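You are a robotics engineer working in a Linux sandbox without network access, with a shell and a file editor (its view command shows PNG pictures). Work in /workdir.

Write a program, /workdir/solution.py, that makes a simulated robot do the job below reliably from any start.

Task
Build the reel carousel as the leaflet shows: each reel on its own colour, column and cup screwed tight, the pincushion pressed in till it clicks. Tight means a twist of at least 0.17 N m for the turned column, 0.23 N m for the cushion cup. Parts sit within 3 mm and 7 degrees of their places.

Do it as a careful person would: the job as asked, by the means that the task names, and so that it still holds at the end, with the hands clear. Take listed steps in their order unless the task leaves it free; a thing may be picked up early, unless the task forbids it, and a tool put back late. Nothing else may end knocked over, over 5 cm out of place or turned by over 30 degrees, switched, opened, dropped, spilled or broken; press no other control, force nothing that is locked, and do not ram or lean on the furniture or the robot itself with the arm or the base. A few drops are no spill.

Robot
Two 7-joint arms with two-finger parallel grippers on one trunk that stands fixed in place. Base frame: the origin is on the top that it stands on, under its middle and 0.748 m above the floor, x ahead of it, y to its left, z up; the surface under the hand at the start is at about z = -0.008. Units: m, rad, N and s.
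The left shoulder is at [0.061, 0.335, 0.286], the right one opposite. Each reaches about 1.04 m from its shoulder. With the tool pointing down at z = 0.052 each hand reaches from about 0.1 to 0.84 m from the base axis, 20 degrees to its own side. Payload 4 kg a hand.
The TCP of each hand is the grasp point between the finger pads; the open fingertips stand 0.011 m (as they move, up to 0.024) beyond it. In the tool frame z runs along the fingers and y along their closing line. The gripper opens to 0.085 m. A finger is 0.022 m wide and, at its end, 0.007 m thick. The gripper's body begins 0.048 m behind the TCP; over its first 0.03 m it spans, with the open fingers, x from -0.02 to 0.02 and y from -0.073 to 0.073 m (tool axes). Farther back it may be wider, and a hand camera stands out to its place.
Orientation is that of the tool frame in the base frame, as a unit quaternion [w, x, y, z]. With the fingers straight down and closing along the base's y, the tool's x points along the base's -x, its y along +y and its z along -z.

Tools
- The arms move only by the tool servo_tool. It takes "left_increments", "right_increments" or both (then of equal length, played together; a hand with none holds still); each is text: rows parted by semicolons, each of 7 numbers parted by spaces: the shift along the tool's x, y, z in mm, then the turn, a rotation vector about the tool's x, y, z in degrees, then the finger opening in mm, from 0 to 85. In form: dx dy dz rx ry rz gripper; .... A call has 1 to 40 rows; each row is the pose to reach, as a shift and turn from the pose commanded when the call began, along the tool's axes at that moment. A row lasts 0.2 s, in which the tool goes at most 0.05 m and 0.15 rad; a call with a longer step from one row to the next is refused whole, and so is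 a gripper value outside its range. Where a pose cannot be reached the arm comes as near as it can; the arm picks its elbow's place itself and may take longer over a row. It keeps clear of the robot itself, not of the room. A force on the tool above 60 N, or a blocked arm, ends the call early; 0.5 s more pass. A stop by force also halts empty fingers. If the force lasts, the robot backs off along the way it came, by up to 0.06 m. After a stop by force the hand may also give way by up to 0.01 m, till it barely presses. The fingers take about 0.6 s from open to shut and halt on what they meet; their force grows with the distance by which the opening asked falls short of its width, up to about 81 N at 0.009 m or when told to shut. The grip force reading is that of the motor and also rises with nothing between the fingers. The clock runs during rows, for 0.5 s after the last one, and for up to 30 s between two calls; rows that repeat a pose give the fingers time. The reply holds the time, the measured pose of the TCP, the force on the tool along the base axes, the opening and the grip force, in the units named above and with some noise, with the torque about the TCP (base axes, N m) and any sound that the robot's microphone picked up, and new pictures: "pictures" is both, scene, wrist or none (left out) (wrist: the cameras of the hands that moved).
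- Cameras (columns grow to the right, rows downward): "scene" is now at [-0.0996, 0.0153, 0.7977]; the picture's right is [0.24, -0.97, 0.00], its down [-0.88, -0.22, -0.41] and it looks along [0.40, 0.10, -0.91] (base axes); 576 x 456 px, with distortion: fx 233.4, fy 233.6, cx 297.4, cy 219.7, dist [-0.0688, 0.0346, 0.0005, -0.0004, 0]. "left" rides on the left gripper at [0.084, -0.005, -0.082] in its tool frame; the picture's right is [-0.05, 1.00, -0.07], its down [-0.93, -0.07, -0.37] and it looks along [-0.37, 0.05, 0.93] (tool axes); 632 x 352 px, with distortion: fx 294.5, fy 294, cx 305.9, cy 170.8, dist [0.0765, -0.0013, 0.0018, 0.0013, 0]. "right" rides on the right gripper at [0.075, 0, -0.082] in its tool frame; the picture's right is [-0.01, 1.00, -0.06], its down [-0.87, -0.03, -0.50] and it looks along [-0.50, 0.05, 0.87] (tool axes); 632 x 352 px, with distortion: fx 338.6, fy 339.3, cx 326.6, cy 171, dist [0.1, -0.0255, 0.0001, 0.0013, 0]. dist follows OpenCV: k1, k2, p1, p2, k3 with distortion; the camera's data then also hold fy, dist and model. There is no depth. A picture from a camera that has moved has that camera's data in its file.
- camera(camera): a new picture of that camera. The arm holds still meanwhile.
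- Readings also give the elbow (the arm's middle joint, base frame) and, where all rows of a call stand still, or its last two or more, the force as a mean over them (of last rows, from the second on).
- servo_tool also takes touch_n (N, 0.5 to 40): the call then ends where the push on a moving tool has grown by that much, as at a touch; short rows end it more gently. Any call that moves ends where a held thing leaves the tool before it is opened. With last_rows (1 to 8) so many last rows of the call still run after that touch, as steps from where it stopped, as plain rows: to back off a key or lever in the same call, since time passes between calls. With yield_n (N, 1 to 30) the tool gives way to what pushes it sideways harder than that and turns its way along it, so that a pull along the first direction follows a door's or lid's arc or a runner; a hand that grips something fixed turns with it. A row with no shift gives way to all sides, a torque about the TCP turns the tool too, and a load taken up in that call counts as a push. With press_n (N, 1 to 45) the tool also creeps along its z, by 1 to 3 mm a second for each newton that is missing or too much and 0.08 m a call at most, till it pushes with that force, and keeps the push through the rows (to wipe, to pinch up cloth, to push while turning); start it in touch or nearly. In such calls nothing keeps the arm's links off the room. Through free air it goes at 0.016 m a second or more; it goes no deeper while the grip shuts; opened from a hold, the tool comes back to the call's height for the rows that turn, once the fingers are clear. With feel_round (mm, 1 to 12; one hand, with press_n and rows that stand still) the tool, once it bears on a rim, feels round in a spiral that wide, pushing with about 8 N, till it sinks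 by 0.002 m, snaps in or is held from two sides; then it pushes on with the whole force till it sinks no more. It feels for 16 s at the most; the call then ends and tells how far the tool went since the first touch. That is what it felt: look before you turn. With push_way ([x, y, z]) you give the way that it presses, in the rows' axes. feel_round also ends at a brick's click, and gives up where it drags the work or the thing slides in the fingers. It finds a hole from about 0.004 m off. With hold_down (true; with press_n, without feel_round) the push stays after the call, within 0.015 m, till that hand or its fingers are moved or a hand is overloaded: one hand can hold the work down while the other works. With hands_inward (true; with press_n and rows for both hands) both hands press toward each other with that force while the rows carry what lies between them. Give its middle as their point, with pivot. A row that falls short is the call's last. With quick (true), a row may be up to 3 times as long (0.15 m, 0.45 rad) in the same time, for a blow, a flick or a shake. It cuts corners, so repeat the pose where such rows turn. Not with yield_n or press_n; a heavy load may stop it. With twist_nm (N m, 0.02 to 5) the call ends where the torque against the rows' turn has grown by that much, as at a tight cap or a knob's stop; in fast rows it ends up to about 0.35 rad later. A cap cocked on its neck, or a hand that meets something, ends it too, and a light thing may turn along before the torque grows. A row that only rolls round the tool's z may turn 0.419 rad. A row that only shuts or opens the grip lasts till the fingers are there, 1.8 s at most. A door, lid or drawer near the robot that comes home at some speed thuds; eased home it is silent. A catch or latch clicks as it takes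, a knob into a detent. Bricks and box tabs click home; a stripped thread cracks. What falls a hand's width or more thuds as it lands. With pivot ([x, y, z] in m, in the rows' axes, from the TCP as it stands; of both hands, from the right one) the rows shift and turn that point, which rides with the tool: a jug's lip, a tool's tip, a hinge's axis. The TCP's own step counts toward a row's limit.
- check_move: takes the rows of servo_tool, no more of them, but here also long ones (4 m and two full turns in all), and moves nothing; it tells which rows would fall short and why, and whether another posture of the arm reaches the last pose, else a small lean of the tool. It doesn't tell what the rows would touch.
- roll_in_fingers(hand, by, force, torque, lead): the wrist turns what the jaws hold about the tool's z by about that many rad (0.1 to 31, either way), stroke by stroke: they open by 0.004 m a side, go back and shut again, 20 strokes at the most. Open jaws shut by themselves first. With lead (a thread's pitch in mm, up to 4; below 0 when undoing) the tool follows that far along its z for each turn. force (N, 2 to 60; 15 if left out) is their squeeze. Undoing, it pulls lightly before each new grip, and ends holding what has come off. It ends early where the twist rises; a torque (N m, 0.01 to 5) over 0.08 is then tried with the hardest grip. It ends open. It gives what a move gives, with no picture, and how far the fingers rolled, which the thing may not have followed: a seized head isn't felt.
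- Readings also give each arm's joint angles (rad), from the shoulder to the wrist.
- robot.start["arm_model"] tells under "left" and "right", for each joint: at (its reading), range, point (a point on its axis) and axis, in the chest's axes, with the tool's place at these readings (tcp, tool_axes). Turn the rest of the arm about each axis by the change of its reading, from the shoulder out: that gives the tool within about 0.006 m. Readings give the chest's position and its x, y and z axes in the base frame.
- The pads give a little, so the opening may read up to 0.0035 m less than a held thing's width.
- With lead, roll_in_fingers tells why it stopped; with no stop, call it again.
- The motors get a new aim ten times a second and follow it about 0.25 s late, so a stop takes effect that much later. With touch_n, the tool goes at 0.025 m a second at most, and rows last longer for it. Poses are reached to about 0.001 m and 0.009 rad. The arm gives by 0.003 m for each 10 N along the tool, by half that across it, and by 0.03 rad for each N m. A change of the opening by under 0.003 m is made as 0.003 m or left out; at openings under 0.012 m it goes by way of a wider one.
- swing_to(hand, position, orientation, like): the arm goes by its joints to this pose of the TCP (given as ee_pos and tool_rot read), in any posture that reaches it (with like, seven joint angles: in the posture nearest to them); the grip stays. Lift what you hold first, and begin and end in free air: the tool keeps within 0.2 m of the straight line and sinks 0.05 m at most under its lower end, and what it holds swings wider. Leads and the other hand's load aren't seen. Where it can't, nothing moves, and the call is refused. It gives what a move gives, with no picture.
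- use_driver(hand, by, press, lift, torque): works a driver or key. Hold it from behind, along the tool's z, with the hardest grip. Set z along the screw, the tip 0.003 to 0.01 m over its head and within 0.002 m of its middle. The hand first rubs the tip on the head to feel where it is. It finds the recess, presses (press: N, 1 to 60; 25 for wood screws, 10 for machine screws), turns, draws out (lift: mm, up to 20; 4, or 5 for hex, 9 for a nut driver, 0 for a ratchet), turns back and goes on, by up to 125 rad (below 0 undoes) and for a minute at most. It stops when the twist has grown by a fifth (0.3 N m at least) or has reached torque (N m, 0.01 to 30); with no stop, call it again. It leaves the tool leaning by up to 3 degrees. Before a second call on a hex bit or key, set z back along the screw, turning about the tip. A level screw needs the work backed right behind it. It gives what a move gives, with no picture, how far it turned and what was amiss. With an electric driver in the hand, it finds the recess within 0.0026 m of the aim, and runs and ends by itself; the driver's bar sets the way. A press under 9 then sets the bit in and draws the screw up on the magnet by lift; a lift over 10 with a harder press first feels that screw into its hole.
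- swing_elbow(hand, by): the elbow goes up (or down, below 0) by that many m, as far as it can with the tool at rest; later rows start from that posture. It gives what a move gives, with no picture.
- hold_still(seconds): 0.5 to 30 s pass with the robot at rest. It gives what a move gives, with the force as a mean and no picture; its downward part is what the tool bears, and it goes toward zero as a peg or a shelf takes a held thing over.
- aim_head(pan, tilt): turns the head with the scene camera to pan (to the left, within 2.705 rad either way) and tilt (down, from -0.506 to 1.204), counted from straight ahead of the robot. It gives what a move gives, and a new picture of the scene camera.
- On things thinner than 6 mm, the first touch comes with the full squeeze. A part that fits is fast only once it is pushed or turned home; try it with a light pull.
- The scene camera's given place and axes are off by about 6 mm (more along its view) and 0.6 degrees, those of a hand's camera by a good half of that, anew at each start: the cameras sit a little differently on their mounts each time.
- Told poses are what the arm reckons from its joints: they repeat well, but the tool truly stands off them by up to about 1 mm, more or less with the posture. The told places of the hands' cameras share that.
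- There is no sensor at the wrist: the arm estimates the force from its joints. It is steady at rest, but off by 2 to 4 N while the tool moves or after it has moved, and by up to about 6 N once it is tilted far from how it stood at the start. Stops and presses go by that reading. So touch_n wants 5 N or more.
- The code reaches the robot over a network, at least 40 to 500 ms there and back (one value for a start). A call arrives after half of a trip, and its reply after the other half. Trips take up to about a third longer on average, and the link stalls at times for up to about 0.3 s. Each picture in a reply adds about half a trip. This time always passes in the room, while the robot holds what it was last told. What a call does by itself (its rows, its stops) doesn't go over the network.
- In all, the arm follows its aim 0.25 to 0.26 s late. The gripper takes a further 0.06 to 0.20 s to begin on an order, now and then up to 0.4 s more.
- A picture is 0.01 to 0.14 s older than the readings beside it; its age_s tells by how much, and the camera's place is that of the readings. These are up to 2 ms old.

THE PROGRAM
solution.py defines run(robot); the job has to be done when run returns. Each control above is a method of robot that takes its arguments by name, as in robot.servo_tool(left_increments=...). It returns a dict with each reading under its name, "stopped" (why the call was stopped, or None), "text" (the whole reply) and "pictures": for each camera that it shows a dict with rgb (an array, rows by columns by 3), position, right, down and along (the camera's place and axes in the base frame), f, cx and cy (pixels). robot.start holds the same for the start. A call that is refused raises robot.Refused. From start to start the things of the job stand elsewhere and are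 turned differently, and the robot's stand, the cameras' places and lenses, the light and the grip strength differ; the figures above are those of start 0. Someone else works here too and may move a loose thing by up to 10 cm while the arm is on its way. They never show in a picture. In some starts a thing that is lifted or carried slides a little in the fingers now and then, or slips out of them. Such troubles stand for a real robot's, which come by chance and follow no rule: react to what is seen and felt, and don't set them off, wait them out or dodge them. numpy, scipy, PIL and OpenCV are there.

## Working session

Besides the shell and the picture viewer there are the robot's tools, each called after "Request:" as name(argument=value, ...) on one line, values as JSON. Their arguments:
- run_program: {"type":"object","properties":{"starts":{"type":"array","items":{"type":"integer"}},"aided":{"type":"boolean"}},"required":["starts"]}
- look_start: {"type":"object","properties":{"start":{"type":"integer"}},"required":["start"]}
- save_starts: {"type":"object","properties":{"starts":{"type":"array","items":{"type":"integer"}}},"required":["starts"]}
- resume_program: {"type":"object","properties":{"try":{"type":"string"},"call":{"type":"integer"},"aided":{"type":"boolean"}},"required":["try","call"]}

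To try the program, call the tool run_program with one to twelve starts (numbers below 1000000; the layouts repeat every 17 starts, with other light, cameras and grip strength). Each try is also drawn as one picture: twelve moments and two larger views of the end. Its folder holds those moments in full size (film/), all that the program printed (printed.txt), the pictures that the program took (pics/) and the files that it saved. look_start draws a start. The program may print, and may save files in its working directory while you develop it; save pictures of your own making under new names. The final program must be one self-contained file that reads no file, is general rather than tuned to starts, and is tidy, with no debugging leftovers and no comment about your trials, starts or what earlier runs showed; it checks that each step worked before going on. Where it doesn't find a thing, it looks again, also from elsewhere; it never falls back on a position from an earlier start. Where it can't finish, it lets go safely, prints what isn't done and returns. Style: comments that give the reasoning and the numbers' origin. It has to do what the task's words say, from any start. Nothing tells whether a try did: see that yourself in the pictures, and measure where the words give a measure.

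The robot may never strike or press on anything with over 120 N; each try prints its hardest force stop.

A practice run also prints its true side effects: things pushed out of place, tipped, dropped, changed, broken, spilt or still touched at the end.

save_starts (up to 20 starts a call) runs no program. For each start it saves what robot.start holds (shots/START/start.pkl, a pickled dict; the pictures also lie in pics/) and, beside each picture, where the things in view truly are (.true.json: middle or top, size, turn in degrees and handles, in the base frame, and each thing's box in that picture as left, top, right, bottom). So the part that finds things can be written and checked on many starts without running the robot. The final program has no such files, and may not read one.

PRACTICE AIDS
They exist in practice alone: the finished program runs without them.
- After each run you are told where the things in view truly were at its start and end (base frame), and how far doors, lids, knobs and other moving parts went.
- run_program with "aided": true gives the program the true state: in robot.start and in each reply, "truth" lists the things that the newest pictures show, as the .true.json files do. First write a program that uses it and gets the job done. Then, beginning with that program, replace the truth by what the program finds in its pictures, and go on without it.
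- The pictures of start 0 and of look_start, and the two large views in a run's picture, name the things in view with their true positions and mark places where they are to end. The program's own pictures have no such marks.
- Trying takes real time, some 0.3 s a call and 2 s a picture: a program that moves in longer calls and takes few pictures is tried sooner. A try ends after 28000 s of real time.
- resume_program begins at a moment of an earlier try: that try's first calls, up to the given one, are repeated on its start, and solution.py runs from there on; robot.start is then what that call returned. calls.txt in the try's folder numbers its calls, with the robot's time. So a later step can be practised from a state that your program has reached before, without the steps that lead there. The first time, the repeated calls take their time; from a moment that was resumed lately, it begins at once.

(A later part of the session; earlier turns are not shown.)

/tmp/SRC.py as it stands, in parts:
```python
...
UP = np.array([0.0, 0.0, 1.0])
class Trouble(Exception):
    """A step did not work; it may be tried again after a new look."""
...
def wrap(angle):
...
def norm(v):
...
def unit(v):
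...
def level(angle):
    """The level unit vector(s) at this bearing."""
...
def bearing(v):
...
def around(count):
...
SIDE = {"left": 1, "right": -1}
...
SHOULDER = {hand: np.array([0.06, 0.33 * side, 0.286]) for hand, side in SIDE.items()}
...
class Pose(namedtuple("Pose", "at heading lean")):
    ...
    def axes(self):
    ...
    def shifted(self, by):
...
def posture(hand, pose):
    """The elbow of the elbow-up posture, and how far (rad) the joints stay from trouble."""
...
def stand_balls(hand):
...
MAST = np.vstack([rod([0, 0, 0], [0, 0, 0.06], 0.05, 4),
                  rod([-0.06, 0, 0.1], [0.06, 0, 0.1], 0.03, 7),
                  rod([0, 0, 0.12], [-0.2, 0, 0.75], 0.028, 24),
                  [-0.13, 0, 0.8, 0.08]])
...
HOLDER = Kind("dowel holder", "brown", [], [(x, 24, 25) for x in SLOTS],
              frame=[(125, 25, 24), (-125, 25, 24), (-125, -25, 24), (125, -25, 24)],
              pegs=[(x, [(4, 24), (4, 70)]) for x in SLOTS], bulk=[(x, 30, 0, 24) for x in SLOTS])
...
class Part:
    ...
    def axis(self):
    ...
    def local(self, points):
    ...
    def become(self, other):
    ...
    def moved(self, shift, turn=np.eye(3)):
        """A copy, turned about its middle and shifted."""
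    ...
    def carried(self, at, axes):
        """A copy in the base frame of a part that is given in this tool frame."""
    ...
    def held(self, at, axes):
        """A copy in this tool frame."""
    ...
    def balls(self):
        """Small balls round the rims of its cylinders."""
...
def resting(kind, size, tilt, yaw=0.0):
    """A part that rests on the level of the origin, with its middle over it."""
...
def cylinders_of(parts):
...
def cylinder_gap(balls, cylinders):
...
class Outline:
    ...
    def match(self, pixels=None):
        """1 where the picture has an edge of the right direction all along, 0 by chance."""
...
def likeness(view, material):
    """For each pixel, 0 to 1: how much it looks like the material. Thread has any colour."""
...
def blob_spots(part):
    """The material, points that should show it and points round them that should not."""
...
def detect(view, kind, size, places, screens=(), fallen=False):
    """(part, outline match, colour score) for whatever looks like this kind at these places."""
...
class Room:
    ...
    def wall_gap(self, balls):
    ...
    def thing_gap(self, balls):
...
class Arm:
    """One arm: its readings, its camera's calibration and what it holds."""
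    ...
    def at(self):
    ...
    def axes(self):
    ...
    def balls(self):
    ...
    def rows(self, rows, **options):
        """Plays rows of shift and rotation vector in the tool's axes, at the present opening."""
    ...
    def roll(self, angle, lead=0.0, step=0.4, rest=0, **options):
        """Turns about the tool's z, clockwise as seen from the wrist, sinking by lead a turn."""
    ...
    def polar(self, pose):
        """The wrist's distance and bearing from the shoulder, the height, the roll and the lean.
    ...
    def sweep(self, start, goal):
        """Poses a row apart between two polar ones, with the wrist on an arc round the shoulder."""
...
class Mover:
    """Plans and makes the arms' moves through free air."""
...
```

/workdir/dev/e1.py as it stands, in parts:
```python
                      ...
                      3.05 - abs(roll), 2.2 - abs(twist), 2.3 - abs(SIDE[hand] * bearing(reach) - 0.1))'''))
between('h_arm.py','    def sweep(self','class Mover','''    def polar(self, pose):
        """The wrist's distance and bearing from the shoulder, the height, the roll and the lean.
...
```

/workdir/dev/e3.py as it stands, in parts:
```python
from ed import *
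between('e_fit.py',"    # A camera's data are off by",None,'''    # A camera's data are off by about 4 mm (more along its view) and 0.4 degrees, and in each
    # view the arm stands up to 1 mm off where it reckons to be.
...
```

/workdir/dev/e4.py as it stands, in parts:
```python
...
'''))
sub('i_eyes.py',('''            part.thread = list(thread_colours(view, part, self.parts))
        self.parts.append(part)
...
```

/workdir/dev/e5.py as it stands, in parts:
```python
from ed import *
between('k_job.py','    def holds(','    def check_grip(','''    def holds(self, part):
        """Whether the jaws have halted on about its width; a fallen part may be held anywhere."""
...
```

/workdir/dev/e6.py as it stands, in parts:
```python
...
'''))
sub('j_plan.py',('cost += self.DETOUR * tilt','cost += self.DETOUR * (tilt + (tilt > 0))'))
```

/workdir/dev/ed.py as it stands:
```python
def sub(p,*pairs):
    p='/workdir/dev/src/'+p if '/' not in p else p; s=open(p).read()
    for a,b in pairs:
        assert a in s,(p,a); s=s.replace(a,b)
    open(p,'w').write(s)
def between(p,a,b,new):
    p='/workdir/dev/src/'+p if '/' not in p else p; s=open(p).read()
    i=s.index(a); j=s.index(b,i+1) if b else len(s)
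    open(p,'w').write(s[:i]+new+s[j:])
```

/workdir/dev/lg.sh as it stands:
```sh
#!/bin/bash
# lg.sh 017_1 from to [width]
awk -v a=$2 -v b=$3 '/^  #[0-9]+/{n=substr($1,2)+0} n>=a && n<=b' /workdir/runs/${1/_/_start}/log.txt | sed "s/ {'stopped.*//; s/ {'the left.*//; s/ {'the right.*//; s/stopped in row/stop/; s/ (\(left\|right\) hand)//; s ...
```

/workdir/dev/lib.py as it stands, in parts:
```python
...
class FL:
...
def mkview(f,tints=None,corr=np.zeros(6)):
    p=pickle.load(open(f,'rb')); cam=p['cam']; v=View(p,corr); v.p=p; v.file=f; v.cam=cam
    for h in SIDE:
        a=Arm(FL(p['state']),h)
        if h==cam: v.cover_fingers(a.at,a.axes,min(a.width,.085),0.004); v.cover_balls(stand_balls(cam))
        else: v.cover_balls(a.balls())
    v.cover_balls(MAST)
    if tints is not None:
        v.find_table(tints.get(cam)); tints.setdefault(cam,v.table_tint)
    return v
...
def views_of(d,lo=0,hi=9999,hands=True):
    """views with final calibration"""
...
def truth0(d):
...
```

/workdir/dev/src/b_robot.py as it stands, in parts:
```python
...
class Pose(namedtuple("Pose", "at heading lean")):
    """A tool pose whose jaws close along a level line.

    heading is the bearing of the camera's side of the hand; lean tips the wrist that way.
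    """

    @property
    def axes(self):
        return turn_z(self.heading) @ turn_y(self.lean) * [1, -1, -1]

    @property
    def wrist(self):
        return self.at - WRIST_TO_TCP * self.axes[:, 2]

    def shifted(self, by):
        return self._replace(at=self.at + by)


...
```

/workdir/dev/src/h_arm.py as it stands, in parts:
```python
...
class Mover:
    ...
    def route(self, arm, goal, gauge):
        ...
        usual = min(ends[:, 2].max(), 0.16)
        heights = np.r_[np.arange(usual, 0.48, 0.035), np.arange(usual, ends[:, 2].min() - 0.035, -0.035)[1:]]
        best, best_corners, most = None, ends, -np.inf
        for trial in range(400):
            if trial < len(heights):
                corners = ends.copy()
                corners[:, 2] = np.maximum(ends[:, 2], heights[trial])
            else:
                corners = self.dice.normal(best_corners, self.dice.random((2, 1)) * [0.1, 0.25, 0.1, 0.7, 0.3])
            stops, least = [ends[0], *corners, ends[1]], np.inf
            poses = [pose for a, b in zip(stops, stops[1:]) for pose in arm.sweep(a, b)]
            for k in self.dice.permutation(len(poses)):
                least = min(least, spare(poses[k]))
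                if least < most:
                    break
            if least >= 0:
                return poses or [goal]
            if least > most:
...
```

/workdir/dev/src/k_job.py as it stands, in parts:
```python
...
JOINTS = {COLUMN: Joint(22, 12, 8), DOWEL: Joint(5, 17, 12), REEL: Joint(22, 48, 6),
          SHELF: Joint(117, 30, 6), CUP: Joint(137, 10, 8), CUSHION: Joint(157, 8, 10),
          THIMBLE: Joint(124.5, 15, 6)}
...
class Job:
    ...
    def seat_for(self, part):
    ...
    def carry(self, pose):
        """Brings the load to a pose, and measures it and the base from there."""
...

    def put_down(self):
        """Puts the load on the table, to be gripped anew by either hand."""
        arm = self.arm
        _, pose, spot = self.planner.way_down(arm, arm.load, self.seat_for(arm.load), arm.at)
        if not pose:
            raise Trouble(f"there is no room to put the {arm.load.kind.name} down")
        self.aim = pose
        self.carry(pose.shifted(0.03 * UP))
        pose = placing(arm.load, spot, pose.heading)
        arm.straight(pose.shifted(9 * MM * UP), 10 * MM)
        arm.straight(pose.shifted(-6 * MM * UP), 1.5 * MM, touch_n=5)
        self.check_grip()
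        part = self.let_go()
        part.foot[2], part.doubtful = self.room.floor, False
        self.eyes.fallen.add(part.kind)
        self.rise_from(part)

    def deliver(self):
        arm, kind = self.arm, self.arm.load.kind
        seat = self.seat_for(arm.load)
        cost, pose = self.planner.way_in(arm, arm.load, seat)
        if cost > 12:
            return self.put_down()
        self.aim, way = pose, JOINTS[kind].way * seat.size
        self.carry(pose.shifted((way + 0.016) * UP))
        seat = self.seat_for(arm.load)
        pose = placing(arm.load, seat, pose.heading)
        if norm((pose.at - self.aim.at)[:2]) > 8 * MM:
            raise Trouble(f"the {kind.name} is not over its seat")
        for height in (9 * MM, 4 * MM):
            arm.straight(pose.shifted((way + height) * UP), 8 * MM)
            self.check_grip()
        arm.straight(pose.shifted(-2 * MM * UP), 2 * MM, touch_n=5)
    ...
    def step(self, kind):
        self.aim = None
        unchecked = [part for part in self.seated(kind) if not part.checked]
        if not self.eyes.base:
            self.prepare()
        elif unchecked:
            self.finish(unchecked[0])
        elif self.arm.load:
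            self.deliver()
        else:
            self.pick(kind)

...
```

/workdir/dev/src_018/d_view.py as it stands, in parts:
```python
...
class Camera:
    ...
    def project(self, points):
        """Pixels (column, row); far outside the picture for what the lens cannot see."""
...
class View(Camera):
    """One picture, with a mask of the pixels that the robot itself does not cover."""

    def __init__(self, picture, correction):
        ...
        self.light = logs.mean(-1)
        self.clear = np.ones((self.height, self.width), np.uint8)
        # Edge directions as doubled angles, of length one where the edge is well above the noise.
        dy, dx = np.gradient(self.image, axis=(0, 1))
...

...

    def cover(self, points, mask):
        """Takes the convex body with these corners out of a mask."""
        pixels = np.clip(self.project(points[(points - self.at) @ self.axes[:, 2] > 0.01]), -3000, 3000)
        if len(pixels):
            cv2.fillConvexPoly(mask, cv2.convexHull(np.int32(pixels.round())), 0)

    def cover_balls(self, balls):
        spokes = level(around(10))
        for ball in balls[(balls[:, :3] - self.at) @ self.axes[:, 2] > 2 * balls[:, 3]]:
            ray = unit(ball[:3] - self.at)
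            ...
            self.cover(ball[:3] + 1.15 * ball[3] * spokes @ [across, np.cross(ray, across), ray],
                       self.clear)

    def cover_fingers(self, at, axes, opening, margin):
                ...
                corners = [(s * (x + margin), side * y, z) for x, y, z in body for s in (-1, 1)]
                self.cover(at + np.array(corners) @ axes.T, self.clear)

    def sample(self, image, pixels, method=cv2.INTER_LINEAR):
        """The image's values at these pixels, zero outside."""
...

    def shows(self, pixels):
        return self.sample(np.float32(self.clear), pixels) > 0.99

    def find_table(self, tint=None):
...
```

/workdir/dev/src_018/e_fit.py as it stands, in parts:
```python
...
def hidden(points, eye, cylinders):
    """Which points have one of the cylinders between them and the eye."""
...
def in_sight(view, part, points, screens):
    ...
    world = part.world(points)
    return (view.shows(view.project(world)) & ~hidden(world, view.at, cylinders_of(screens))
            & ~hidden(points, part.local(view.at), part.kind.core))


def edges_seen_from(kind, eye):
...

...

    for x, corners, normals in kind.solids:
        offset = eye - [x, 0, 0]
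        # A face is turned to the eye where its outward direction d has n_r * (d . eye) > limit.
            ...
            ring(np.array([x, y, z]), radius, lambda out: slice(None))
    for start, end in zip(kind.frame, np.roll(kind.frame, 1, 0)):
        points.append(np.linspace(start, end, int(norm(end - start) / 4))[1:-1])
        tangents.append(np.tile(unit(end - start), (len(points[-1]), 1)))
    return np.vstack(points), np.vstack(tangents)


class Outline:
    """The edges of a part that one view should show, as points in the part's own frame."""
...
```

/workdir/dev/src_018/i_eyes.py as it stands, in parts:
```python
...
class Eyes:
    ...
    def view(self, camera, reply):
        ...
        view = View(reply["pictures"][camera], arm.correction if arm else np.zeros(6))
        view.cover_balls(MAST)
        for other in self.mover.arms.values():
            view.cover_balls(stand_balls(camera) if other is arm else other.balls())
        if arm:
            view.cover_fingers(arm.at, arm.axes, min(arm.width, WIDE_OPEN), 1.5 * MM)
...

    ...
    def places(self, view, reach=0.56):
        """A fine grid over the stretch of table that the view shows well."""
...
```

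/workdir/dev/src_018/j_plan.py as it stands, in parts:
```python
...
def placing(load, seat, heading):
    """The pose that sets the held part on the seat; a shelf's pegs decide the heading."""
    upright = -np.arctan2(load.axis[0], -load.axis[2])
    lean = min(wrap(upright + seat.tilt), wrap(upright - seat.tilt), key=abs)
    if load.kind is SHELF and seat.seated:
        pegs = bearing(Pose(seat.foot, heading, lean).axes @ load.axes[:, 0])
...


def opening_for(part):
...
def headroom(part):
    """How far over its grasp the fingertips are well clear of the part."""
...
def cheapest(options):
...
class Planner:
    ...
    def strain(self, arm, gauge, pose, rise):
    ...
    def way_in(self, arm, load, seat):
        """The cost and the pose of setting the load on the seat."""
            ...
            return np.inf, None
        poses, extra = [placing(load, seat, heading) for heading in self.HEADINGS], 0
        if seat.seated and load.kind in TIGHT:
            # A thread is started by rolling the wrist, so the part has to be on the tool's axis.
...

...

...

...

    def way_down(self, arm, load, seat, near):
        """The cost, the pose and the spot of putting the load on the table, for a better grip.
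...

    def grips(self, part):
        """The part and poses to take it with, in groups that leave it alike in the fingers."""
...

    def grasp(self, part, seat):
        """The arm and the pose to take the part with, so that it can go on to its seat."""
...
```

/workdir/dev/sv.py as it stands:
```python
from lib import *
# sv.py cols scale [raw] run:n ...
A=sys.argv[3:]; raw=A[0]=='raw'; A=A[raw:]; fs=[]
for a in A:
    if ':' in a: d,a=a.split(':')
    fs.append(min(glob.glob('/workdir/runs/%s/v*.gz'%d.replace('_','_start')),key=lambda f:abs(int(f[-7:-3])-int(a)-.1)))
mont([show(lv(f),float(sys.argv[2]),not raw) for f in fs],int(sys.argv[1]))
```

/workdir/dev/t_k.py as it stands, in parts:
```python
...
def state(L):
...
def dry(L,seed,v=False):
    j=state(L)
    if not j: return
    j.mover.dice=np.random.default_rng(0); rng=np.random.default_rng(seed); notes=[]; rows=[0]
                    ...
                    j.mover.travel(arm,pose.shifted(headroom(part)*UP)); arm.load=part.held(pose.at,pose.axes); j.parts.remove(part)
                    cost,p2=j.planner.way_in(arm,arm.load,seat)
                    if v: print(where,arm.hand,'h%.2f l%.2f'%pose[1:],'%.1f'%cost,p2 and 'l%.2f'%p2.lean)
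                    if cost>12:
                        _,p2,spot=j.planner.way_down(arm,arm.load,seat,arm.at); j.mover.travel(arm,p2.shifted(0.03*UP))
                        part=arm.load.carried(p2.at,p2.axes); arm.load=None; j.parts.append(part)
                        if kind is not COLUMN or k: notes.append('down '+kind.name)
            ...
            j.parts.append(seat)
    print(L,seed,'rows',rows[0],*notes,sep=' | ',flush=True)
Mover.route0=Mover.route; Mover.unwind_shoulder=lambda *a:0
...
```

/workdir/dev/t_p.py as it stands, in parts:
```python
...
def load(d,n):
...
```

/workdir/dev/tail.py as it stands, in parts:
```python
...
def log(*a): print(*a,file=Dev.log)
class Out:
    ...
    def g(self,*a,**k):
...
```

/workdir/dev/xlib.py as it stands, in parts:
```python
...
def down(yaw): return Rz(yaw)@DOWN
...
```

```bash
cd /workdir/dev && sed -i 's/arm.load=None; j.parts.append(part)$/arm.load=None; j.parts.append(part); part.doubtful=False/' t_k.py; export OMP_NUM_THREADS=1 OPENBLAS_NUM_THREADS=1; python3 t_k.py "[1,2]" [2] v | grep -a column | cut -c1-200;  python3 t_k.py "[11]" [0] v | grep -a "column\|cup" | cut -c1-200; (python3 t_k.py "range(8,17)" "range(4)" > /tmp/k2 2>&1 &)
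```

```text
column[0.29 0.67] y-121 left h1.03 l0.15 inf None
column[0.3  0.68] y-120 left h1.05 l0.15 inf None
column[0.3  0.68] y-120 left h1.05 l0.15 inf None
column[0.3  0.68] y-120 left h1.05 l0.15 inf None
1 | 2 | rows | 662 | down column | down column | down column | FAIL column[0.3  0.68] y-120: loop | slow1s/24mm
column[0.46 0.52] y-150 left h0.52 l-0.00 inf None
column[0.47 0.52] y-150 left h0.52 l-0.00 inf None
column[0.47 0.52] y-150 left h0.52 l-0.00 inf None
column[0.47 0.52] y-150 left h0.52 l-0.00 inf None
2 | 2 | rows | 687 | down column | down column | down column | FAIL column[0.47 0.52] y-150: loop | tight-1 dowel[0.2  0.46] y0
column[0.   0.18] y-134 right h-2.34 l0.15 inf None
column[0.15 0.15] y90 right h1.57 l0.15 inf None
column[0.15 0.15] y90 right h1.57 l0.15 inf None
column[0.15 0.15] y90 right h1.57 l0.15 inf None
cup[ 0.16 -0.3 ] y0 left h0.79 l0.20 inf None
cup[ 0.15 -0.25] y101 left h5.76 l0.20 inf None
cup[ 0.15 -0.25] y101 left h5.76 l0.20 inf None
cup[ 0.15 -0.25] y101 left h5.76 l0.20 inf None
11 | 0 | rows | 762 | down column | down column | down column | FAIL column[0.15 0.15] y90: loop | tight-1 dowel[0.2  0.45] y0 | down cup | down cup | down cup | down cup | FAIL cup[ 0.15 -0.25] y101:
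```

```bash
cd /workdir/dev && pkill -f t_k.py; python3 - <<'E'
from ed import *
sub('j_plan.py',('''    upright = -np.arctan2(load.axis[0], -load.axis[2])
    lean = min(wrap(upright + seat.tilt), wrap(upright - seat.tilt), key=abs)
''','''    lean = wrap(np.arctan2(seat.axis @ level(heading), seat.axis[2]) - np.arctan2(load.axis[0], -load.axis[2]))
'''),
('''        poses, extra = [placing(load, seat, heading) for heading in self.HEADINGS], 0
''','''        headings = self.HEADINGS if seat.plumb else bearing(seat.axis) + around(2)
        poses, extra = [placing(load, seat, heading) for heading in headings], 0
'''))
between('j_plan.py','    def way_down','    def grips','')
between('j_plan.py','    def grasp(self',None,'''    def transfer(self, part, goal):
        """The cost of taking the part straight to the goal, the arm, the pose and the part as taken."""
        options = []
        for arm in self.mover.arms.values():
            gauge, now = self.mover.gauge(arm, opening_for(part)), arm.pose
            for end, poses in self.grips(part):
                cost, pose = cheapest((self.strain(arm, gauge, pose, headroom(part)) + norm(pose.at - now.at)
                                       + 0.1 * abs(wrap(pose.heading - now.heading)), pose) for pose in poses)
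                # The lean that is needed is best shared out between taking and setting down.
                later = placing(end.held(pose.at, pose.axes), goal, 0.0).lean * goal.plumb
                options.append((cost + 1.5 * abs(pose.lean + later), arm, pose, end))
        best = np.inf, None, None, part
        for cost, arm, pose, end in sorted(options, key=lambda option: option[0]):
            if cost < best[0] - 0.2:
                cost += self.way_in(arm, end.held(pose.at, pose.axes), goal)[0]
                best = cheapest([best, (cost, arm, pose, end)])
        return best

    def spots(self, part, seat):
        """The costs and places of some roomy spots on the table, on the way to the seat."""
        cells = self.room.cells[::5, ::5][self.room.top[::5, ::5]]
        spots = np.c_[cells, np.full(len(cells), self.room.floor)]
        awkward = np.min([abs(norm((spots - shoulder)[:, :2]) - 0.46) for shoulder in SHOULDER.values()], 0)
        costs = (2 * norm(spots - part.foot) + norm(spots - seat.foot)
                 + 20 * np.maximum(np.maximum(0.15 - spots[:, 0], awkward - 0.15), 0))
        cylinders, options, chosen = cylinders_of(self.parts), [], []
        for k in np.argsort(costs)[:500]:
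            ball = np.r_[spots[k] + 0.01 * UP, part.kind.radius * part.size][None]
            room = min(cylinder_gap(ball, cylinders), self.room.thing_gap(ball),
                       self.room.wall_gap(ball) - 0.03)
            if room > 0.012:
                options.append((costs[k] + 40 * max(0.07 - room, 0), k))
        for cost, k in sorted(options):
            if all(norm(spots[k] - other) > 0.09 for _, other in chosen):
                chosen.append((cost, spots[k]))
        return chosen[:10]

    def onward(self, part, seat, way_to):
        """Where the part goes next, and what way_to gives for that goal after the cost.

        If not to its seat, it goes to the table for a new grip: upright if possible, else on
        its side, turned so that it can be stood up from there.
        """
        best = *way_to(seat), seat
        if best[0] > self.DETOUR:
            spots, cylinders = self.spots(part, seat), cylinders_of(self.parts)
            upright = resting(part.kind, part.size, 0)
            stops = [(cost, upright.moved(spot), seat) for cost, spot in spots]
            stops += [(cost + 2 * self.DETOUR, resting(part.kind, part.size, tilt, yaw).moved(spot),
                       upright.moved(spot)) for tilt in part.kind.tilts if 0 < tilt < min(part.tilt + 0.1, 2)
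                      for cost, spot in spots[:3] for yaw in around(6)]
            for cost, stop, after in stops:
                if cost + self.DETOUR < best[0] - 2 and cylinder_gap(stop.balls(), cylinders) > 0.01:
                    more, *way = way_to(stop)
                    cost += self.DETOUR + more
                    if cost < best[0] - 1:
                        best = cheapest([best, (cost + min(self.transfer(stop, after)[0], 50), *way, stop)])
        if best[0] == np.inf:
            raise Trouble(f"there is no room to handle the {part.kind.name}")
        return best[1:]

    def grasp(self, part, seat):
        """The arm and the pose to take the part with, so that it can go on to its seat."""
        self.parts.remove(part)
        arm, pose, end, _ = self.onward(part, seat, lambda goal: self.transfer(part, goal))
        # A part that no hand can get at is left out of the list, and so is looked for anew.
        self.parts.append(part)
        part.become(end)
        return arm, pose

    def delivery(self, arm, seat):
        """The pose and the goal to set the arm's load down at."""
        part = arm.load.carried(arm.at, arm.axes)
        return self.onward(part, seat, lambda goal: self.way_in(arm, arm.load, goal))


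''')
between('k_job.py','    def put_down','        self.carry(pose.shifted(0.03','''    def put_down(self, pose, spot):
        """Puts the load on the table, to be gripped anew by either hand."""
        arm = self.arm
''')
sub('k_job.py',('''        seat = self.seat_for(arm.load)
        cost, pose = self.planner.way_in(arm, arm.load, seat)
        if cost > 12:
            return self.put_down()
        self.aim, way = pose, JOINTS[kind].way * seat.size
''','''        pose, seat = self.planner.delivery(arm, self.seat_for(arm.load))
        self.aim, way = pose, JOINTS[kind].way * seat.size
        if not seat.seated:
            return self.put_down(pose, seat)
'''),
('''        if self.arm.load:
            self.put_down()
''','''        if self.arm.load:
            self.arm.load.doubtful = True
            self.deliver()
'''))
sub('/workdir/dev/t_k.py',("cost,p2=j.planner.way_in(arm,arm.load,seat)","p2,spot=j.planner.delivery(arm,seat); cost=j.planner.way_in(arm,arm.load,spot)[0]"),
("if cost>12:\n","if not spot.seated:\n"),("_,p2,spot=j.planner.way_down(arm,arm.load,seat,arm.at); ",""),("part.doubtful=False\n","part.doubtful=not part.plumb\n"),
("""print(L,seed,'rows',rows[0],*notes""","""print(L,seed,'%.0f'%(time.time()-T0),*notes"""),("    j=state(L)\n","    j=state(L); T0=time.time()\n"),
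("                    else:\n","                    else:\n                        if cost>6: notes.append('cost%.0f %s'%(cost,kind.name))\n"),
("            try:\n                for k","            part.doubtful=not part.plumb\n            try:\n                for k"))
E
export OMP_NUM_THREADS=1 OPENBLAS_NUM_THREADS=1; time (python3 t_k.py "range(8)" [0,1,2] > /tmp/k1 2>&1 & python3 t_k.py "range(8,17)" [0,1,2] > /tmp/k2 2>&1; wait); cat /tmp/k1 /tmp/k2 | grep -a '[a-z]' | cut -c1-330
```

```text
0 | 0 | 9 | tight-0 dowel[0.19 0.44] y0
2 | 0 | 9 | tight-1 dowel[0.2  0.46] y0
3 | 0 | 11 | tight-1 dowel[0.1 0.2] y0
4 | 0 | 13 | down cup
7 | 0 | 11 | tight-1 dowel[0.1 0.7] y0
0 | 1 | 13 | FAIL column[0.53 0.56] y-19: the left hand finds no free way
1 | 1 | 16 | slow1s/19mm | down cup
4 | 1 | 12 | slow1s/7mm
6 | 1 | 13 | down column
1 | 2 | 11 | down column | slow1s/18mm
2 | 2 | 11 | down column | tight-1 dowel[0.2  0.46] y0
4 | 2 | 12 | slow2s/11mm | slow2s/25mm
7 | 2 | 11 | down column
8 | 0 | 11 | tight-0 cup[ 0.24 -0.23] y0
10 | 0 | 10 | tight-1 dowel[0.19 0.48] y0
11 | 0 | 15 | tight-1 dowel[0.2  0.45] y0 | down cup
13 | 0 | 15 | down column | tight-2 thimble[0.63 0.23] y0
15 | 0 | 13 | down cup
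10 | 1 | 10 | tight-6 column[0.36 0.65] y-2
11 | 1 | 12 | down column
12 | 1 | 9 | tight-3 column[0.5  0.36] y-59
15 | 1 | 13 | down cup
10 | 2 | 15 | tight1 column[0.31 0.6 ] y135 | FAIL column[0.31 0.6 ] y135: the left hand finds no free way | tight-1 dowel[0.19 0.48] y0
11 | 2 | 13 | slow2s/4mm
15 | 2 | 13 | down cup
real	4m18.441s
user	8m26.979s
sys	0m0.199s
```

```bash
cd /workdir/dev && cat > t_k2.py <<'E'
from t_k import *
r0=Mover.route0
def r(s,arm,goal,g):
    try: return r0(s,arm,goal,g)
    except NoWay:
        a,b=arm.polar(arm.pose),arm.polar(goal); print(a,b,'load',bool(arm.load),g(arm.pose),g(goal),posture(arm.hand,arm.pose)[1],posture(arm.hand,goal)[1])
        for p in (arm.pose,goal): print([round(1000*g(p.shifted(h*UP))) for h in np.arange(0,.3,.03)])
        a[2]=b[2]=.25; print([round(1000*g(p)) for p in arm.sweep(a,b)])
        raise
Mover.route0=r
for L,s in eval(sys.argv[1]): dry(L,s)
E
export OMP_NUM_THREADS=1 OPENBLAS_NUM_THREADS=1; python3 t_k2.py "[(0,1),(10,2)]"
```

```text
[ 0.59  0.34  0.09 -0.67  0.3 ] [ 0.26 -0.39  0.08  1.44 -1.27] load True 0.021476984654591042 0.05398448956012726 0.8002465238071343 0.22414150036944402
[21, 21, 21, 21, 21, 21, 21, 21, 21, -125]
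[54, 54, 54, -121, -238, -214, 91, 100, 115, 121]
[59, 55, 48, 44, 41, 40, 43, 44, 47, 54, 66, 83, 101, 124, 147, 140, 113, -132]
0 | 1 | 12 | FAIL column[0.53 0.56] y-19: the left hand finds no free way
[0.37 0.93 0.1  1.42 0.15] [ 0.26 -0.42  0.09  1.2  -1.42] load True 0.008516258867023618 0.041109820716193964 0.548856297510268 0.23171165425691065
[9, 16, 19, 22, 22, 22, 22, 22, 22, 22]
[41, 61, 76, 91, -134, -235, -235, -112, 123, 123]
[31, 37, 42, 48, 53, 51, 52, 55, 62, 72, 87, 107, 126, 138, 145, -181, -273]
10 | 2 | 17 | tight1 column[0.31 0.6 ] y135 | FAIL column[0.31 0.6 ] y135: the left hand finds no free way | tight-1 dowel[0.19 0.48] y0
```

```bash
cd /workdir/dev && python3 - <<'E'
from ed import *
sub('h_arm.py',('''                corners = self.dice.normal(best_corners, self.dice.random((2, 1)) * [0.1, 0.25, 0.1, 0.7, 0.3])
''','''                between = ends[0] + (ends[1] - ends[0]) * np.sort(self.dice.random((2, 1)), 0)
                corners = self.dice.normal(best_corners if trial % 2 else between + [0, 0, 0.05, 0, 0],
                                           self.dice.random((2, 1)) * [0.1, 0.25, 0.1, 0.7, 0.3])
'''))
E
export OMP_NUM_THREADS=1 OPENBLAS_NUM_THREADS=1; python3 t_k2.py "[(0,1),(10,2)]"; (python3 t_k.py "range(17)" "range(3,8)" > /tmp/k1 2>&1 &) ; grep -an "notice +" ../runs/018_start10/log.txt | cut -c1-400; ./lg.sh 018_10 108 122 170; cat t_h.py
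```

```text
[ 0.59  0.34  0.09 -0.67  0.3 ] [ 0.26 -0.39  0.08  1.44 -1.27] load True 0.021476984654591042 0.05398448956012726 0.8002465238071343 0.22414150036944402
[21, 21, 21, 21, 21, 21, 21, 21, 21, -125]
[54, 54, 54, -121, -238, -214, 91, 100, 115, 121]
[59, 55, 48, 44, 41, 40, 43, 44, 47, 54, 66, 83, 101, 124, 147, 140, 113, -132]
0 | 1 | 12 | FAIL column[0.53 0.56] y-19: the left hand finds no free way
[0.37 0.93 0.1  1.42 0.15] [ 0.26 -0.42  0.09  1.2  -1.42] load True 0.008516258867023618 0.041109820716193964 0.548856297510268 0.23171165425691065
[9, 16, 19, 22, 22, 22, 22, 22, 22, 22]
[41, 61, 76, 91, -134, -235, -235, -112, 123, 123]
[31, 37, 42, 48, 53, 51, 52, 55, 62, 72, 87, 107, 126, 138, 145, -181, -273]
10 | 2 | 15 | tight1 column[0.31 0.6 ] y135 | FAIL column[0.31 0.6 ] y135: the left hand finds no free way | tight-1 dowel[0.19 0.48] y0
31:  notice + ['reel[314. 288.  22.] err[ 0.5 -0.5  0.4] tilt0 black', 'cup[240. 113.  14.] err[ 1.6 -0.1  0.9] tilt0 cushion'] - [] cpu0.7
32:  notice + ['reel[156. -42.  22.] err[0.7 2.3 0.4] tilt0 red', 'reel[397. -59.  22.] err[-0.7  1.4  0.4] tilt0 blue', 'reel[306. -52.  22.] err[-0.5  1.7  0.4] tilt0 green', 'reel[ 368. -114.   22.] err[-1.5  2.7  0.4] tilt0 white'] - [] cpu0.3
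33:  notice + ['shelf[358. 429.  12.] err[0.5 0.1 0.7] tilt0 thimble', 'pincushion[459. -23.  19.] err[-0.3  0.7  0.8] tilt0 red'] - [] cpu0.5
34:  notice + ['reel[ 591. -249.   22.] err[-1.6  1.5  0.4] tilt0 purple', 'thimble[ 502. -101.   13.] err[-1.5  1.   0.8] tilt0 steel'] - [] cpu0.3
40:  notice + ['thimble[186. 175.  13.] err[-0.7 -0.2  0.8] tilt0 steel'] - [] cpu0.4
48:  notice + ['dowel holder[174. 377.  13.]', 'column[305. 632.  19.]axis[ 0.6 -0.8  0. ] err[-0.6 -0.5  2.2] tilt91 turned'] - [] cpu0.8
  #108 picture left
  base [-0.  0.  0.] dyaw-0.000 yaw11.4 share0.87 m0.95  err[-0.1  0.   0.1] tilt0 carousel
  seated column felt [0. 0. 0.] ('seen', [1.6, -0.2, 2.4], 'yaw0.004', 'share1.00 m0.59')  err[-0.1  0.   0.5] tilt0 turned 
== pick #108 t243 dowel
  grasp dowel[156. 272.  40.] right h6.02 l0.20 cpu0.2
  #109 t250 l n19  [233.2 576.8 359.1] h0.96 l0.00 F [0.4, 0.8, 2.0] w84.7/85 g0 e0.05 
  #110 t259 r n40  [156.6 270.9 283.1] h-0.26 l0.20 F [0.2, -1.6, -2.6] w20.3/21 g0 e0.03 
  #111 t260 r n5  [158.9 271.2 128.6] h-0.26 l0.20 F [-1.3, -1.2, -1.9] w20.3/21 g0 e0.03 
  #112 picture right
  confirm [ 7.  -0.7  0. ] m0.37  err[ -0.3 -42.9   0.3] tilt0 reel
  #113 t262 r n1  [165.1 270.8 112.3] h-0.27 l0.20 F [-2.4, -0.5, -1.9] w20.3/21 g0 e0.04 
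  #114 t264 r n8 {'touch_n': 8} [165.9 270.1  74.8] h-0.26 l0.20 F [-2.5, -0.1, 0.8] w20.3/21 g0 e0.04 
  #115 t266 r n1  [165.9 270.2  74.8] h-0.26 l0.20 F [-2.5, -0.2, 0.8] w0.0/0 g46 e0.03 
!! TROUBLE #115 in pick: the fingers don't hold the dowel
  #116 t267 r n1  [165.9 270.1  74.8] h-0.26 l0.20 F [-2.4, -0.2, 0.7] w20.9/21 g0 e0.03 
  #117 t268 r n6  [165.2 270.2 144.8] h-0.26 l0.20 F [-2.6, -1.8, -1.7] w20.9/21 g0 e0.04 
Trying again: the fingers don't hold the dowel.
== pick #117 t268 dowel
  #118 t273 r n21  [146.7 220.2 211.3] h1.40 l-0.35 F [-1.9, -1.2, 0.0] w85.3/85 g0 e0.00 
  #119 picture right
  base [0.1 0.3 0. ] dyaw0.002 yaw11.5 share0.43 m0.98  err[-0.   0.3  0.1] tilt0 carousel
  #120 t284 r n39  [ 135.3 -619.1  361.5] h-1.31 l-0.00 F [-1.9, -0.6, -0.6] w85.3/85 g0 e0.06 
  #121 t288 l n15  [199.2 274.3 213.4] h-0.02 l0.00 F [0.1, 0.6, 1.5] w84.7/85 g0 e0.04 
  #122 picture left
  base [0. 0. 0.] dyaw0.000 yaw11.5 share0.00 m0.00  err[-0.   0.3  0.1] tilt0 carousel
  tri dowel[158. 285.  43.] err[ -4.6 -29.4   2.7] tilt0 reel 0.48
  tri dowel[192. 311.   9.]axis[-0.2 -1.  -0.1] err[ 28.7  -3.  -31.2] tilt0 reel 0.50
  rummage dowel [166. 270.  40.] ['dowel[192. 311.   9.]axis[-0.2 -1.   0. ] err[ 28.7  -3.  -31.2] tilt0 reel'] cpu4.8
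!! TROUBLE #122 in grasp: no hand can get at the dowel
Trying again: no hand can get at the dowel.
== pick #122 t288 dowel
!! TROUBLE #122 in grasp: no hand can get at the dowel
Trying again: no hand can get at the dowel.
== pick #122 t288 dowel
!! TROUBLE #122 in grasp: no hand can get at the dowel
Trying again: no hand can get at the dowel.
== pick #122 t288 dowel
!! TROUBLE #122 in grasp: no hand can get at the dowel
Trying again: no hand can get at the dowel.
== pick #122 t288 dowel
!! TROUBLE #122 in grasp: no hand can get at the dowel
Trying again: no hand can get at the dowel.
== pick #122 t288 dowel
!! TROUBLE #122 in grasp: no hand can get at the dowel
Trying again: no hand can get at the dowel.
== pick #122 t288 dowel
!! TROUBLE #122 in grasp: no hand can get at the dowel
Giving up: no hand can get at the dowel.
from lib import *
import lib
FR=[(125, 25, 24), (-125, 25, 24), (-125, -25, 24), (125, -25, 24)]
H0=HOLDER
H1=Kind("dowel holder","brown",[],[(x,24,25) for x in SLOTS],frame=FR,bulk=[(x,30,0,24) for x in SLOTS])
for s in range(8):
    d='017_%d'%s
    D=np.array([t['centre'] for t in truth0(d) if 'dowel' in t['name']])
    out=[]
    for v in views_of(d,0,150):
        j=v.job; e=j.eyes; H=[p for p in j.parts if p.kind is H0][0]
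        if Outline(v,H).share<0.5: continue
        r=[]
        for K in (H0,H1):
            lib.HOLDER=K
            F=detect(v,K,e.base.size,e.places(v),[e.base])
            if F:
                p,m,sc=max(F,key=lambda f:f[1]*f[2]); L=p.local(D); 
                r.append('%.2f*%.2f x%.1f y%.1f'%(m,sc,L[:,0].mean() if len(D)==6 else 999,abs(L[:,1]).max()))
            else: r.append('-')
        lib.HOLDER=H0
        if r!=['-','-']: out.append(f'  #{v.n} '+' | '.join(r))
    print(d,len(D),*out[:5],sep='\n')
```

```bash
cd /workdir/dev && python3 sv.py 2 1.2 018_10:48 112 119 122
```

```text
(no output)
```

View /workdir/dev/a.png

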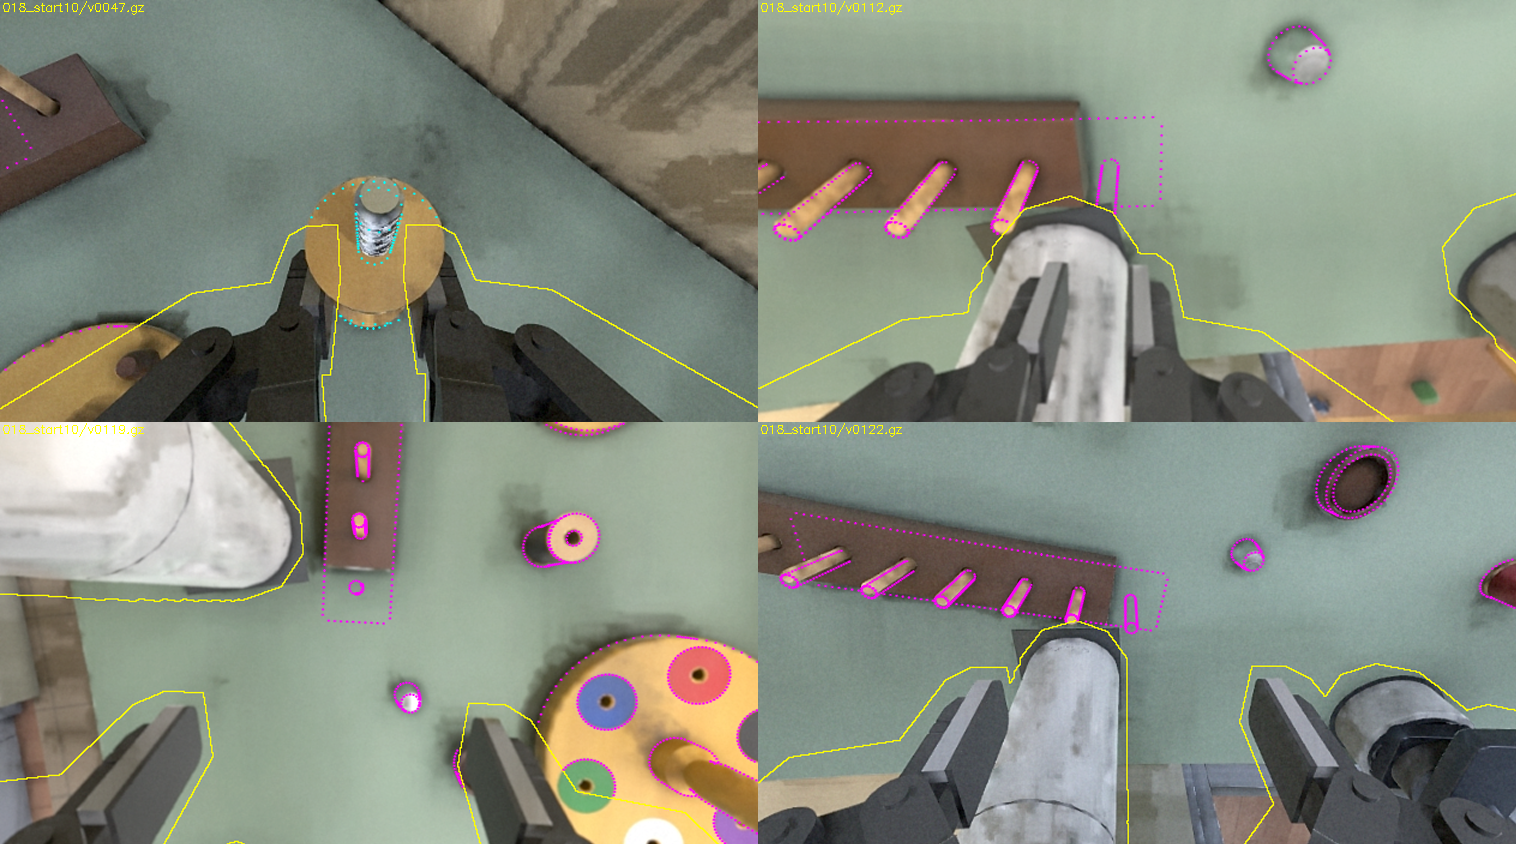

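```bash
cd /workdir/dev && python3 - <<'E'
import glob,re,collections,numpy as np
S=collections.defaultdict(list)
for f in glob.glob('/workdir/runs/01[78]*/log.txt'):
    for l in open(f):
        if l.startswith('== pick'): k=l.split()[-1]
        m=re.match(r'  confirm .* m(\S+)',l)
        if m: S[k].append(float(m[1]))
for k,v in S.items(): print(k,len(v),sorted(v)[:6],np.median(v))
E
ls *.py | tr '\n' ' '; grep -l triangulate *.py; cat /tmp/k1 | grep -a '[a-z]' | cut -c1-230
```

```text
column 27 [0.63, 0.64, 0.67, 0.68, 0.69, 0.7] 0.74
dowel 66 [0.37, 0.62, 0.64, 0.66, 0.67, 0.67] 0.81
reel 60 [0.58, 0.69, 0.7, 0.72, 0.72, 0.74] 0.805
shelf 10 [0.57, 0.8, 0.84, 0.85, 0.86, 0.86] 0.86
cup 12 [0.75, 0.76, 0.77, 0.78, 0.79, 0.85] 0.85
pincushion 8 [0.66, 0.69, 0.81, 0.83, 0.85, 0.87] 0.84
thimble 16 [0.48, 0.54, 0.56, 0.56, 0.58, 0.59] 0.62
collect.py crop.py dims.py e1.py e2.py e3.py e4.py e5.py e6.py ed.py kin0.py lay.py lib.py mont.py rect.py st.py sum.py sv.py t1.py t2.py t3.py t4.py t5.py t6.py t_b.py t_c.py t_h.py t_j.py t_k.py t_k2.py t_l.py t_p.py t_r.py t_s.py t_v.py tail.py tr.py x1.py x2.py x3.py x4.py x5.py x6.py x7.py xlib.py e2.py
e3.py
e4.py
tail.py
1 | 3 | 14 | FAIL column[0.28 0.72] y-110: the left hand finds no free way
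```

```bash
cd /workdir/dev && python3 - <<'E'
from ed import *
sub('e_fit.py',('''    for start, end in zip(kind.frame, np.roll(kind.frame, 1, 0)):
        points.append(np.linspace(start, end, int(norm(end - start) / 4))[1:-1])
        tangents.append(np.tile(unit(end - start), (len(points[-1]), 1)))
''','''    for start, end in zip(kind.frame, np.roll(kind.frame, 1, 0)):
        line(start, end)
        if (eye - start) @ np.cross(UP, end - start) > 0:
            line(start * [1, 1, 0], end * [1, 1, 0])
            line(start, start * [1, 1, 0])
            line(end, end * [1, 1, 0])
'''),
('''    for x, corners, normals in kind.solids:
        offset''','''    def line(start, end):
        points.append(np.linspace(start, end, int(norm(end - start) / 4))[1:-1])
        tangents.append(np.tile(unit(end - start), (len(points[-1]), 1)))

    for x, corners, normals in kind.solids:
        offset'''),
('''    return (view.shows(view.project(world)) & ~hidden(world, view.at, cylinders_of(screens))
            & ~hidden(points, part.local(view.at), part.kind.core))''',
'''    return ((norm(world - view.at) < view.sample(view.depth, view.project(world), cv2.INTER_NEAREST))
            & ~hidden(world, view.at, cylinders_of(screens))
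            & ~hidden(points, part.local(view.at), part.kind.core))'''))
sub('d_view.py',('''    """One picture, with a mask of the pixels that the robot itself does not cover."""''','''    """One picture, and how far each pixel sees before the robot itself is in the way."""'''),
('''        self.clear = np.ones((self.height, self.width), np.uint8)
''','''        self.depth = np.full((self.height, self.width), np.inf, np.float32)
'''),
('''    def cover(self, points, mask):
        """Takes the convex body with these corners out of a mask."""''','''    def cover(self, points, image, value=0.0):
        """Paints the convex body with these corners into an image."""'''),
('cv2.fillConvexPoly(mask, cv2.convexHull(np.int32(pixels.round())), 0)','cv2.fillConvexPoly(image, cv2.convexHull(np.int32(pixels.round())), value)'),
('''        spokes = level(around(10))
''','''        spokes, balls = level(around(10)), balls[np.argsort(-norm(balls[:, :3] - self.at))]
'''),
('''                       self.clear)
''','''                       self.depth, norm(ball[:3] - self.at) - ball[3] / 2)
'''),
('@ axes.T, self.clear)','@ axes.T, self.depth)'),
('''    def shows(self, pixels):
        return self.sample(np.float32(self.clear), pixels) > 0.99
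''','''    @property
    def clear(self):
        return np.uint8(self.depth == np.inf)

    def shows(self, pixels):
        return self.sample(self.depth, pixels, cv2.INTER_NEAREST) == np.inf
'''))
sub('i_eyes.py',('''        view.cover_balls(MAST)
        for other in self.mover.arms.values():
            view.cover_balls(stand_balls(camera) if other is arm else other.balls())
''','''        view.cover_balls(np.vstack([MAST] + [stand_balls(camera) if other is arm else other.balls()
                                             for other in self.mover.arms.values()]))
'''))
sub('/workdir/dev/lib.py',('''    for h in SIDE:
        a=Arm.__new__(Arm); a.link=FL(p['state']); a.hand=h
        if h==cam: v.cover_fingers(a.at,a.axes,min(a.width,.085),0.0015); v.cover_balls(stand_balls(cam)); v.arm=a
        else: v.cover_balls(a.balls())
    v.cover_balls(MAST); v.find_table''','''    B=[MAST]
    for h in SIDE:
        a=Arm.__new__(Arm); a.link=FL(p['state']); a.hand=h
        if h==cam: v.arm=a
        B.append(stand_balls(cam) if h==cam else a.balls())
    v.cover_balls(np.vstack(B))
    if cam in SIDE: a=v.arm; v.cover_fingers(a.at,a.axes,min(a.width,.085),0.0015)
    v.find_table'''))
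E
cat > t_h.py <<'E'
from lib import *
for d in ['017_%d'%s for s in range(8)]+['018_%d'%s for s in (8,10,11,12,13,15,16)]:
    D=np.array([t['centre'] for t in truth0(d) if 'dowel' in t['name'] and 'holder' not in t['name']]).reshape(-1,3)
    out=[]
    for v in views_of(d,0,125):
        j=v.job; e=j.eyes; H=[p for p in j.parts if p.kind is HOLDER][0]
        if Outline(v,H).share<0.5: continue
        for p,m,sc in detect(v,HOLDER,e.base.size,e.places(v),[e.base]):
            L=p.local(D); px=v.project(blob_spots(p)[1]); lk=(v.sample(likeness(v,'brown'),px)*v.shows(px)).reshape(6,-1).mean(1)
            if m*sc>0.25: out.append('#%d %.2f*%.2f x%.0f b%.1f'%(v.n,m,sc,L[:,0].mean() if len(D)==6 else 999,lk.min()))
    print(d,len(D),*out[:6],sep=' | ')
E
OMP_NUM_THREADS=1 python3 t_h.py
```

```text
017_0 | 6 | #50 0.73*0.80 x1 b0.4
017_1 | 6 | #10 0.60*0.68 x-0 b0.7 | #33 0.68*0.81 x0 b1.0 | #33 0.68*0.75 x0 b1.0
017_2 | 6 | #53 0.81*0.87 x0 b0.7 | #53 0.75*0.67 x-40 b0.0
017_3 | 6 | #36 0.62*0.73 x0 b0.3 | #46 0.64*0.86 x0 b0.7 | #46 0.63*0.68 x0 b0.7 | #58 0.72*0.67 x-0 b0.3
017_4 | 6 | #10 0.66*0.79 x2 b0.7
017_5 | 6 | #17 0.63*0.69 x0 b0.7 | #65 0.79*0.94 x-0 b0.8 | #65 0.71*0.79 x40 b0.3 | #73 0.76*0.75 x-0 b0.5 | #73 0.68*0.68 x-41 b0.2
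017_6 | 6 | #18 0.41*0.76 x41 b0.5 | #18 0.52*0.58 x0 b0.2 | #36 0.61*0.80 x-0 b0.8 | #36 0.51*0.66 x-40 b0.3 | #51 0.71*0.89 x0 b0.6
017_7 | 6 | #43 0.77*0.64 x0 b0.2 | #43 0.70*0.63 x-40 b0.3
018_8 | 6 | #34 0.68*0.78 x-0 b0.3 | #34 0.49*0.67 x40 b0.4 | #34 0.68*0.65 x0 b0.3
018_10 | 6 | #37 0.66*0.70 x-0 b0.2 | #37 0.54*0.65 x40 b0.3 | #122 0.66*0.81 x0 b0.5
018_11 | 6 | #50 0.72*0.68 x-0 b0.0 | #56 0.60*0.56 x1 b0.1Traceback (most recent call last):
  File "/workdir/dev/t_h.py", line 6, in <module>
    j=v.job; e=j.eyes; H=[p for p in j.parts if p.kind is HOLDER][0]
                         ~~~~~~~~~~~~~~~~~~~~~~~~~~~~~~~~~~~~~~~~^^^
IndexError: list index out of range
```

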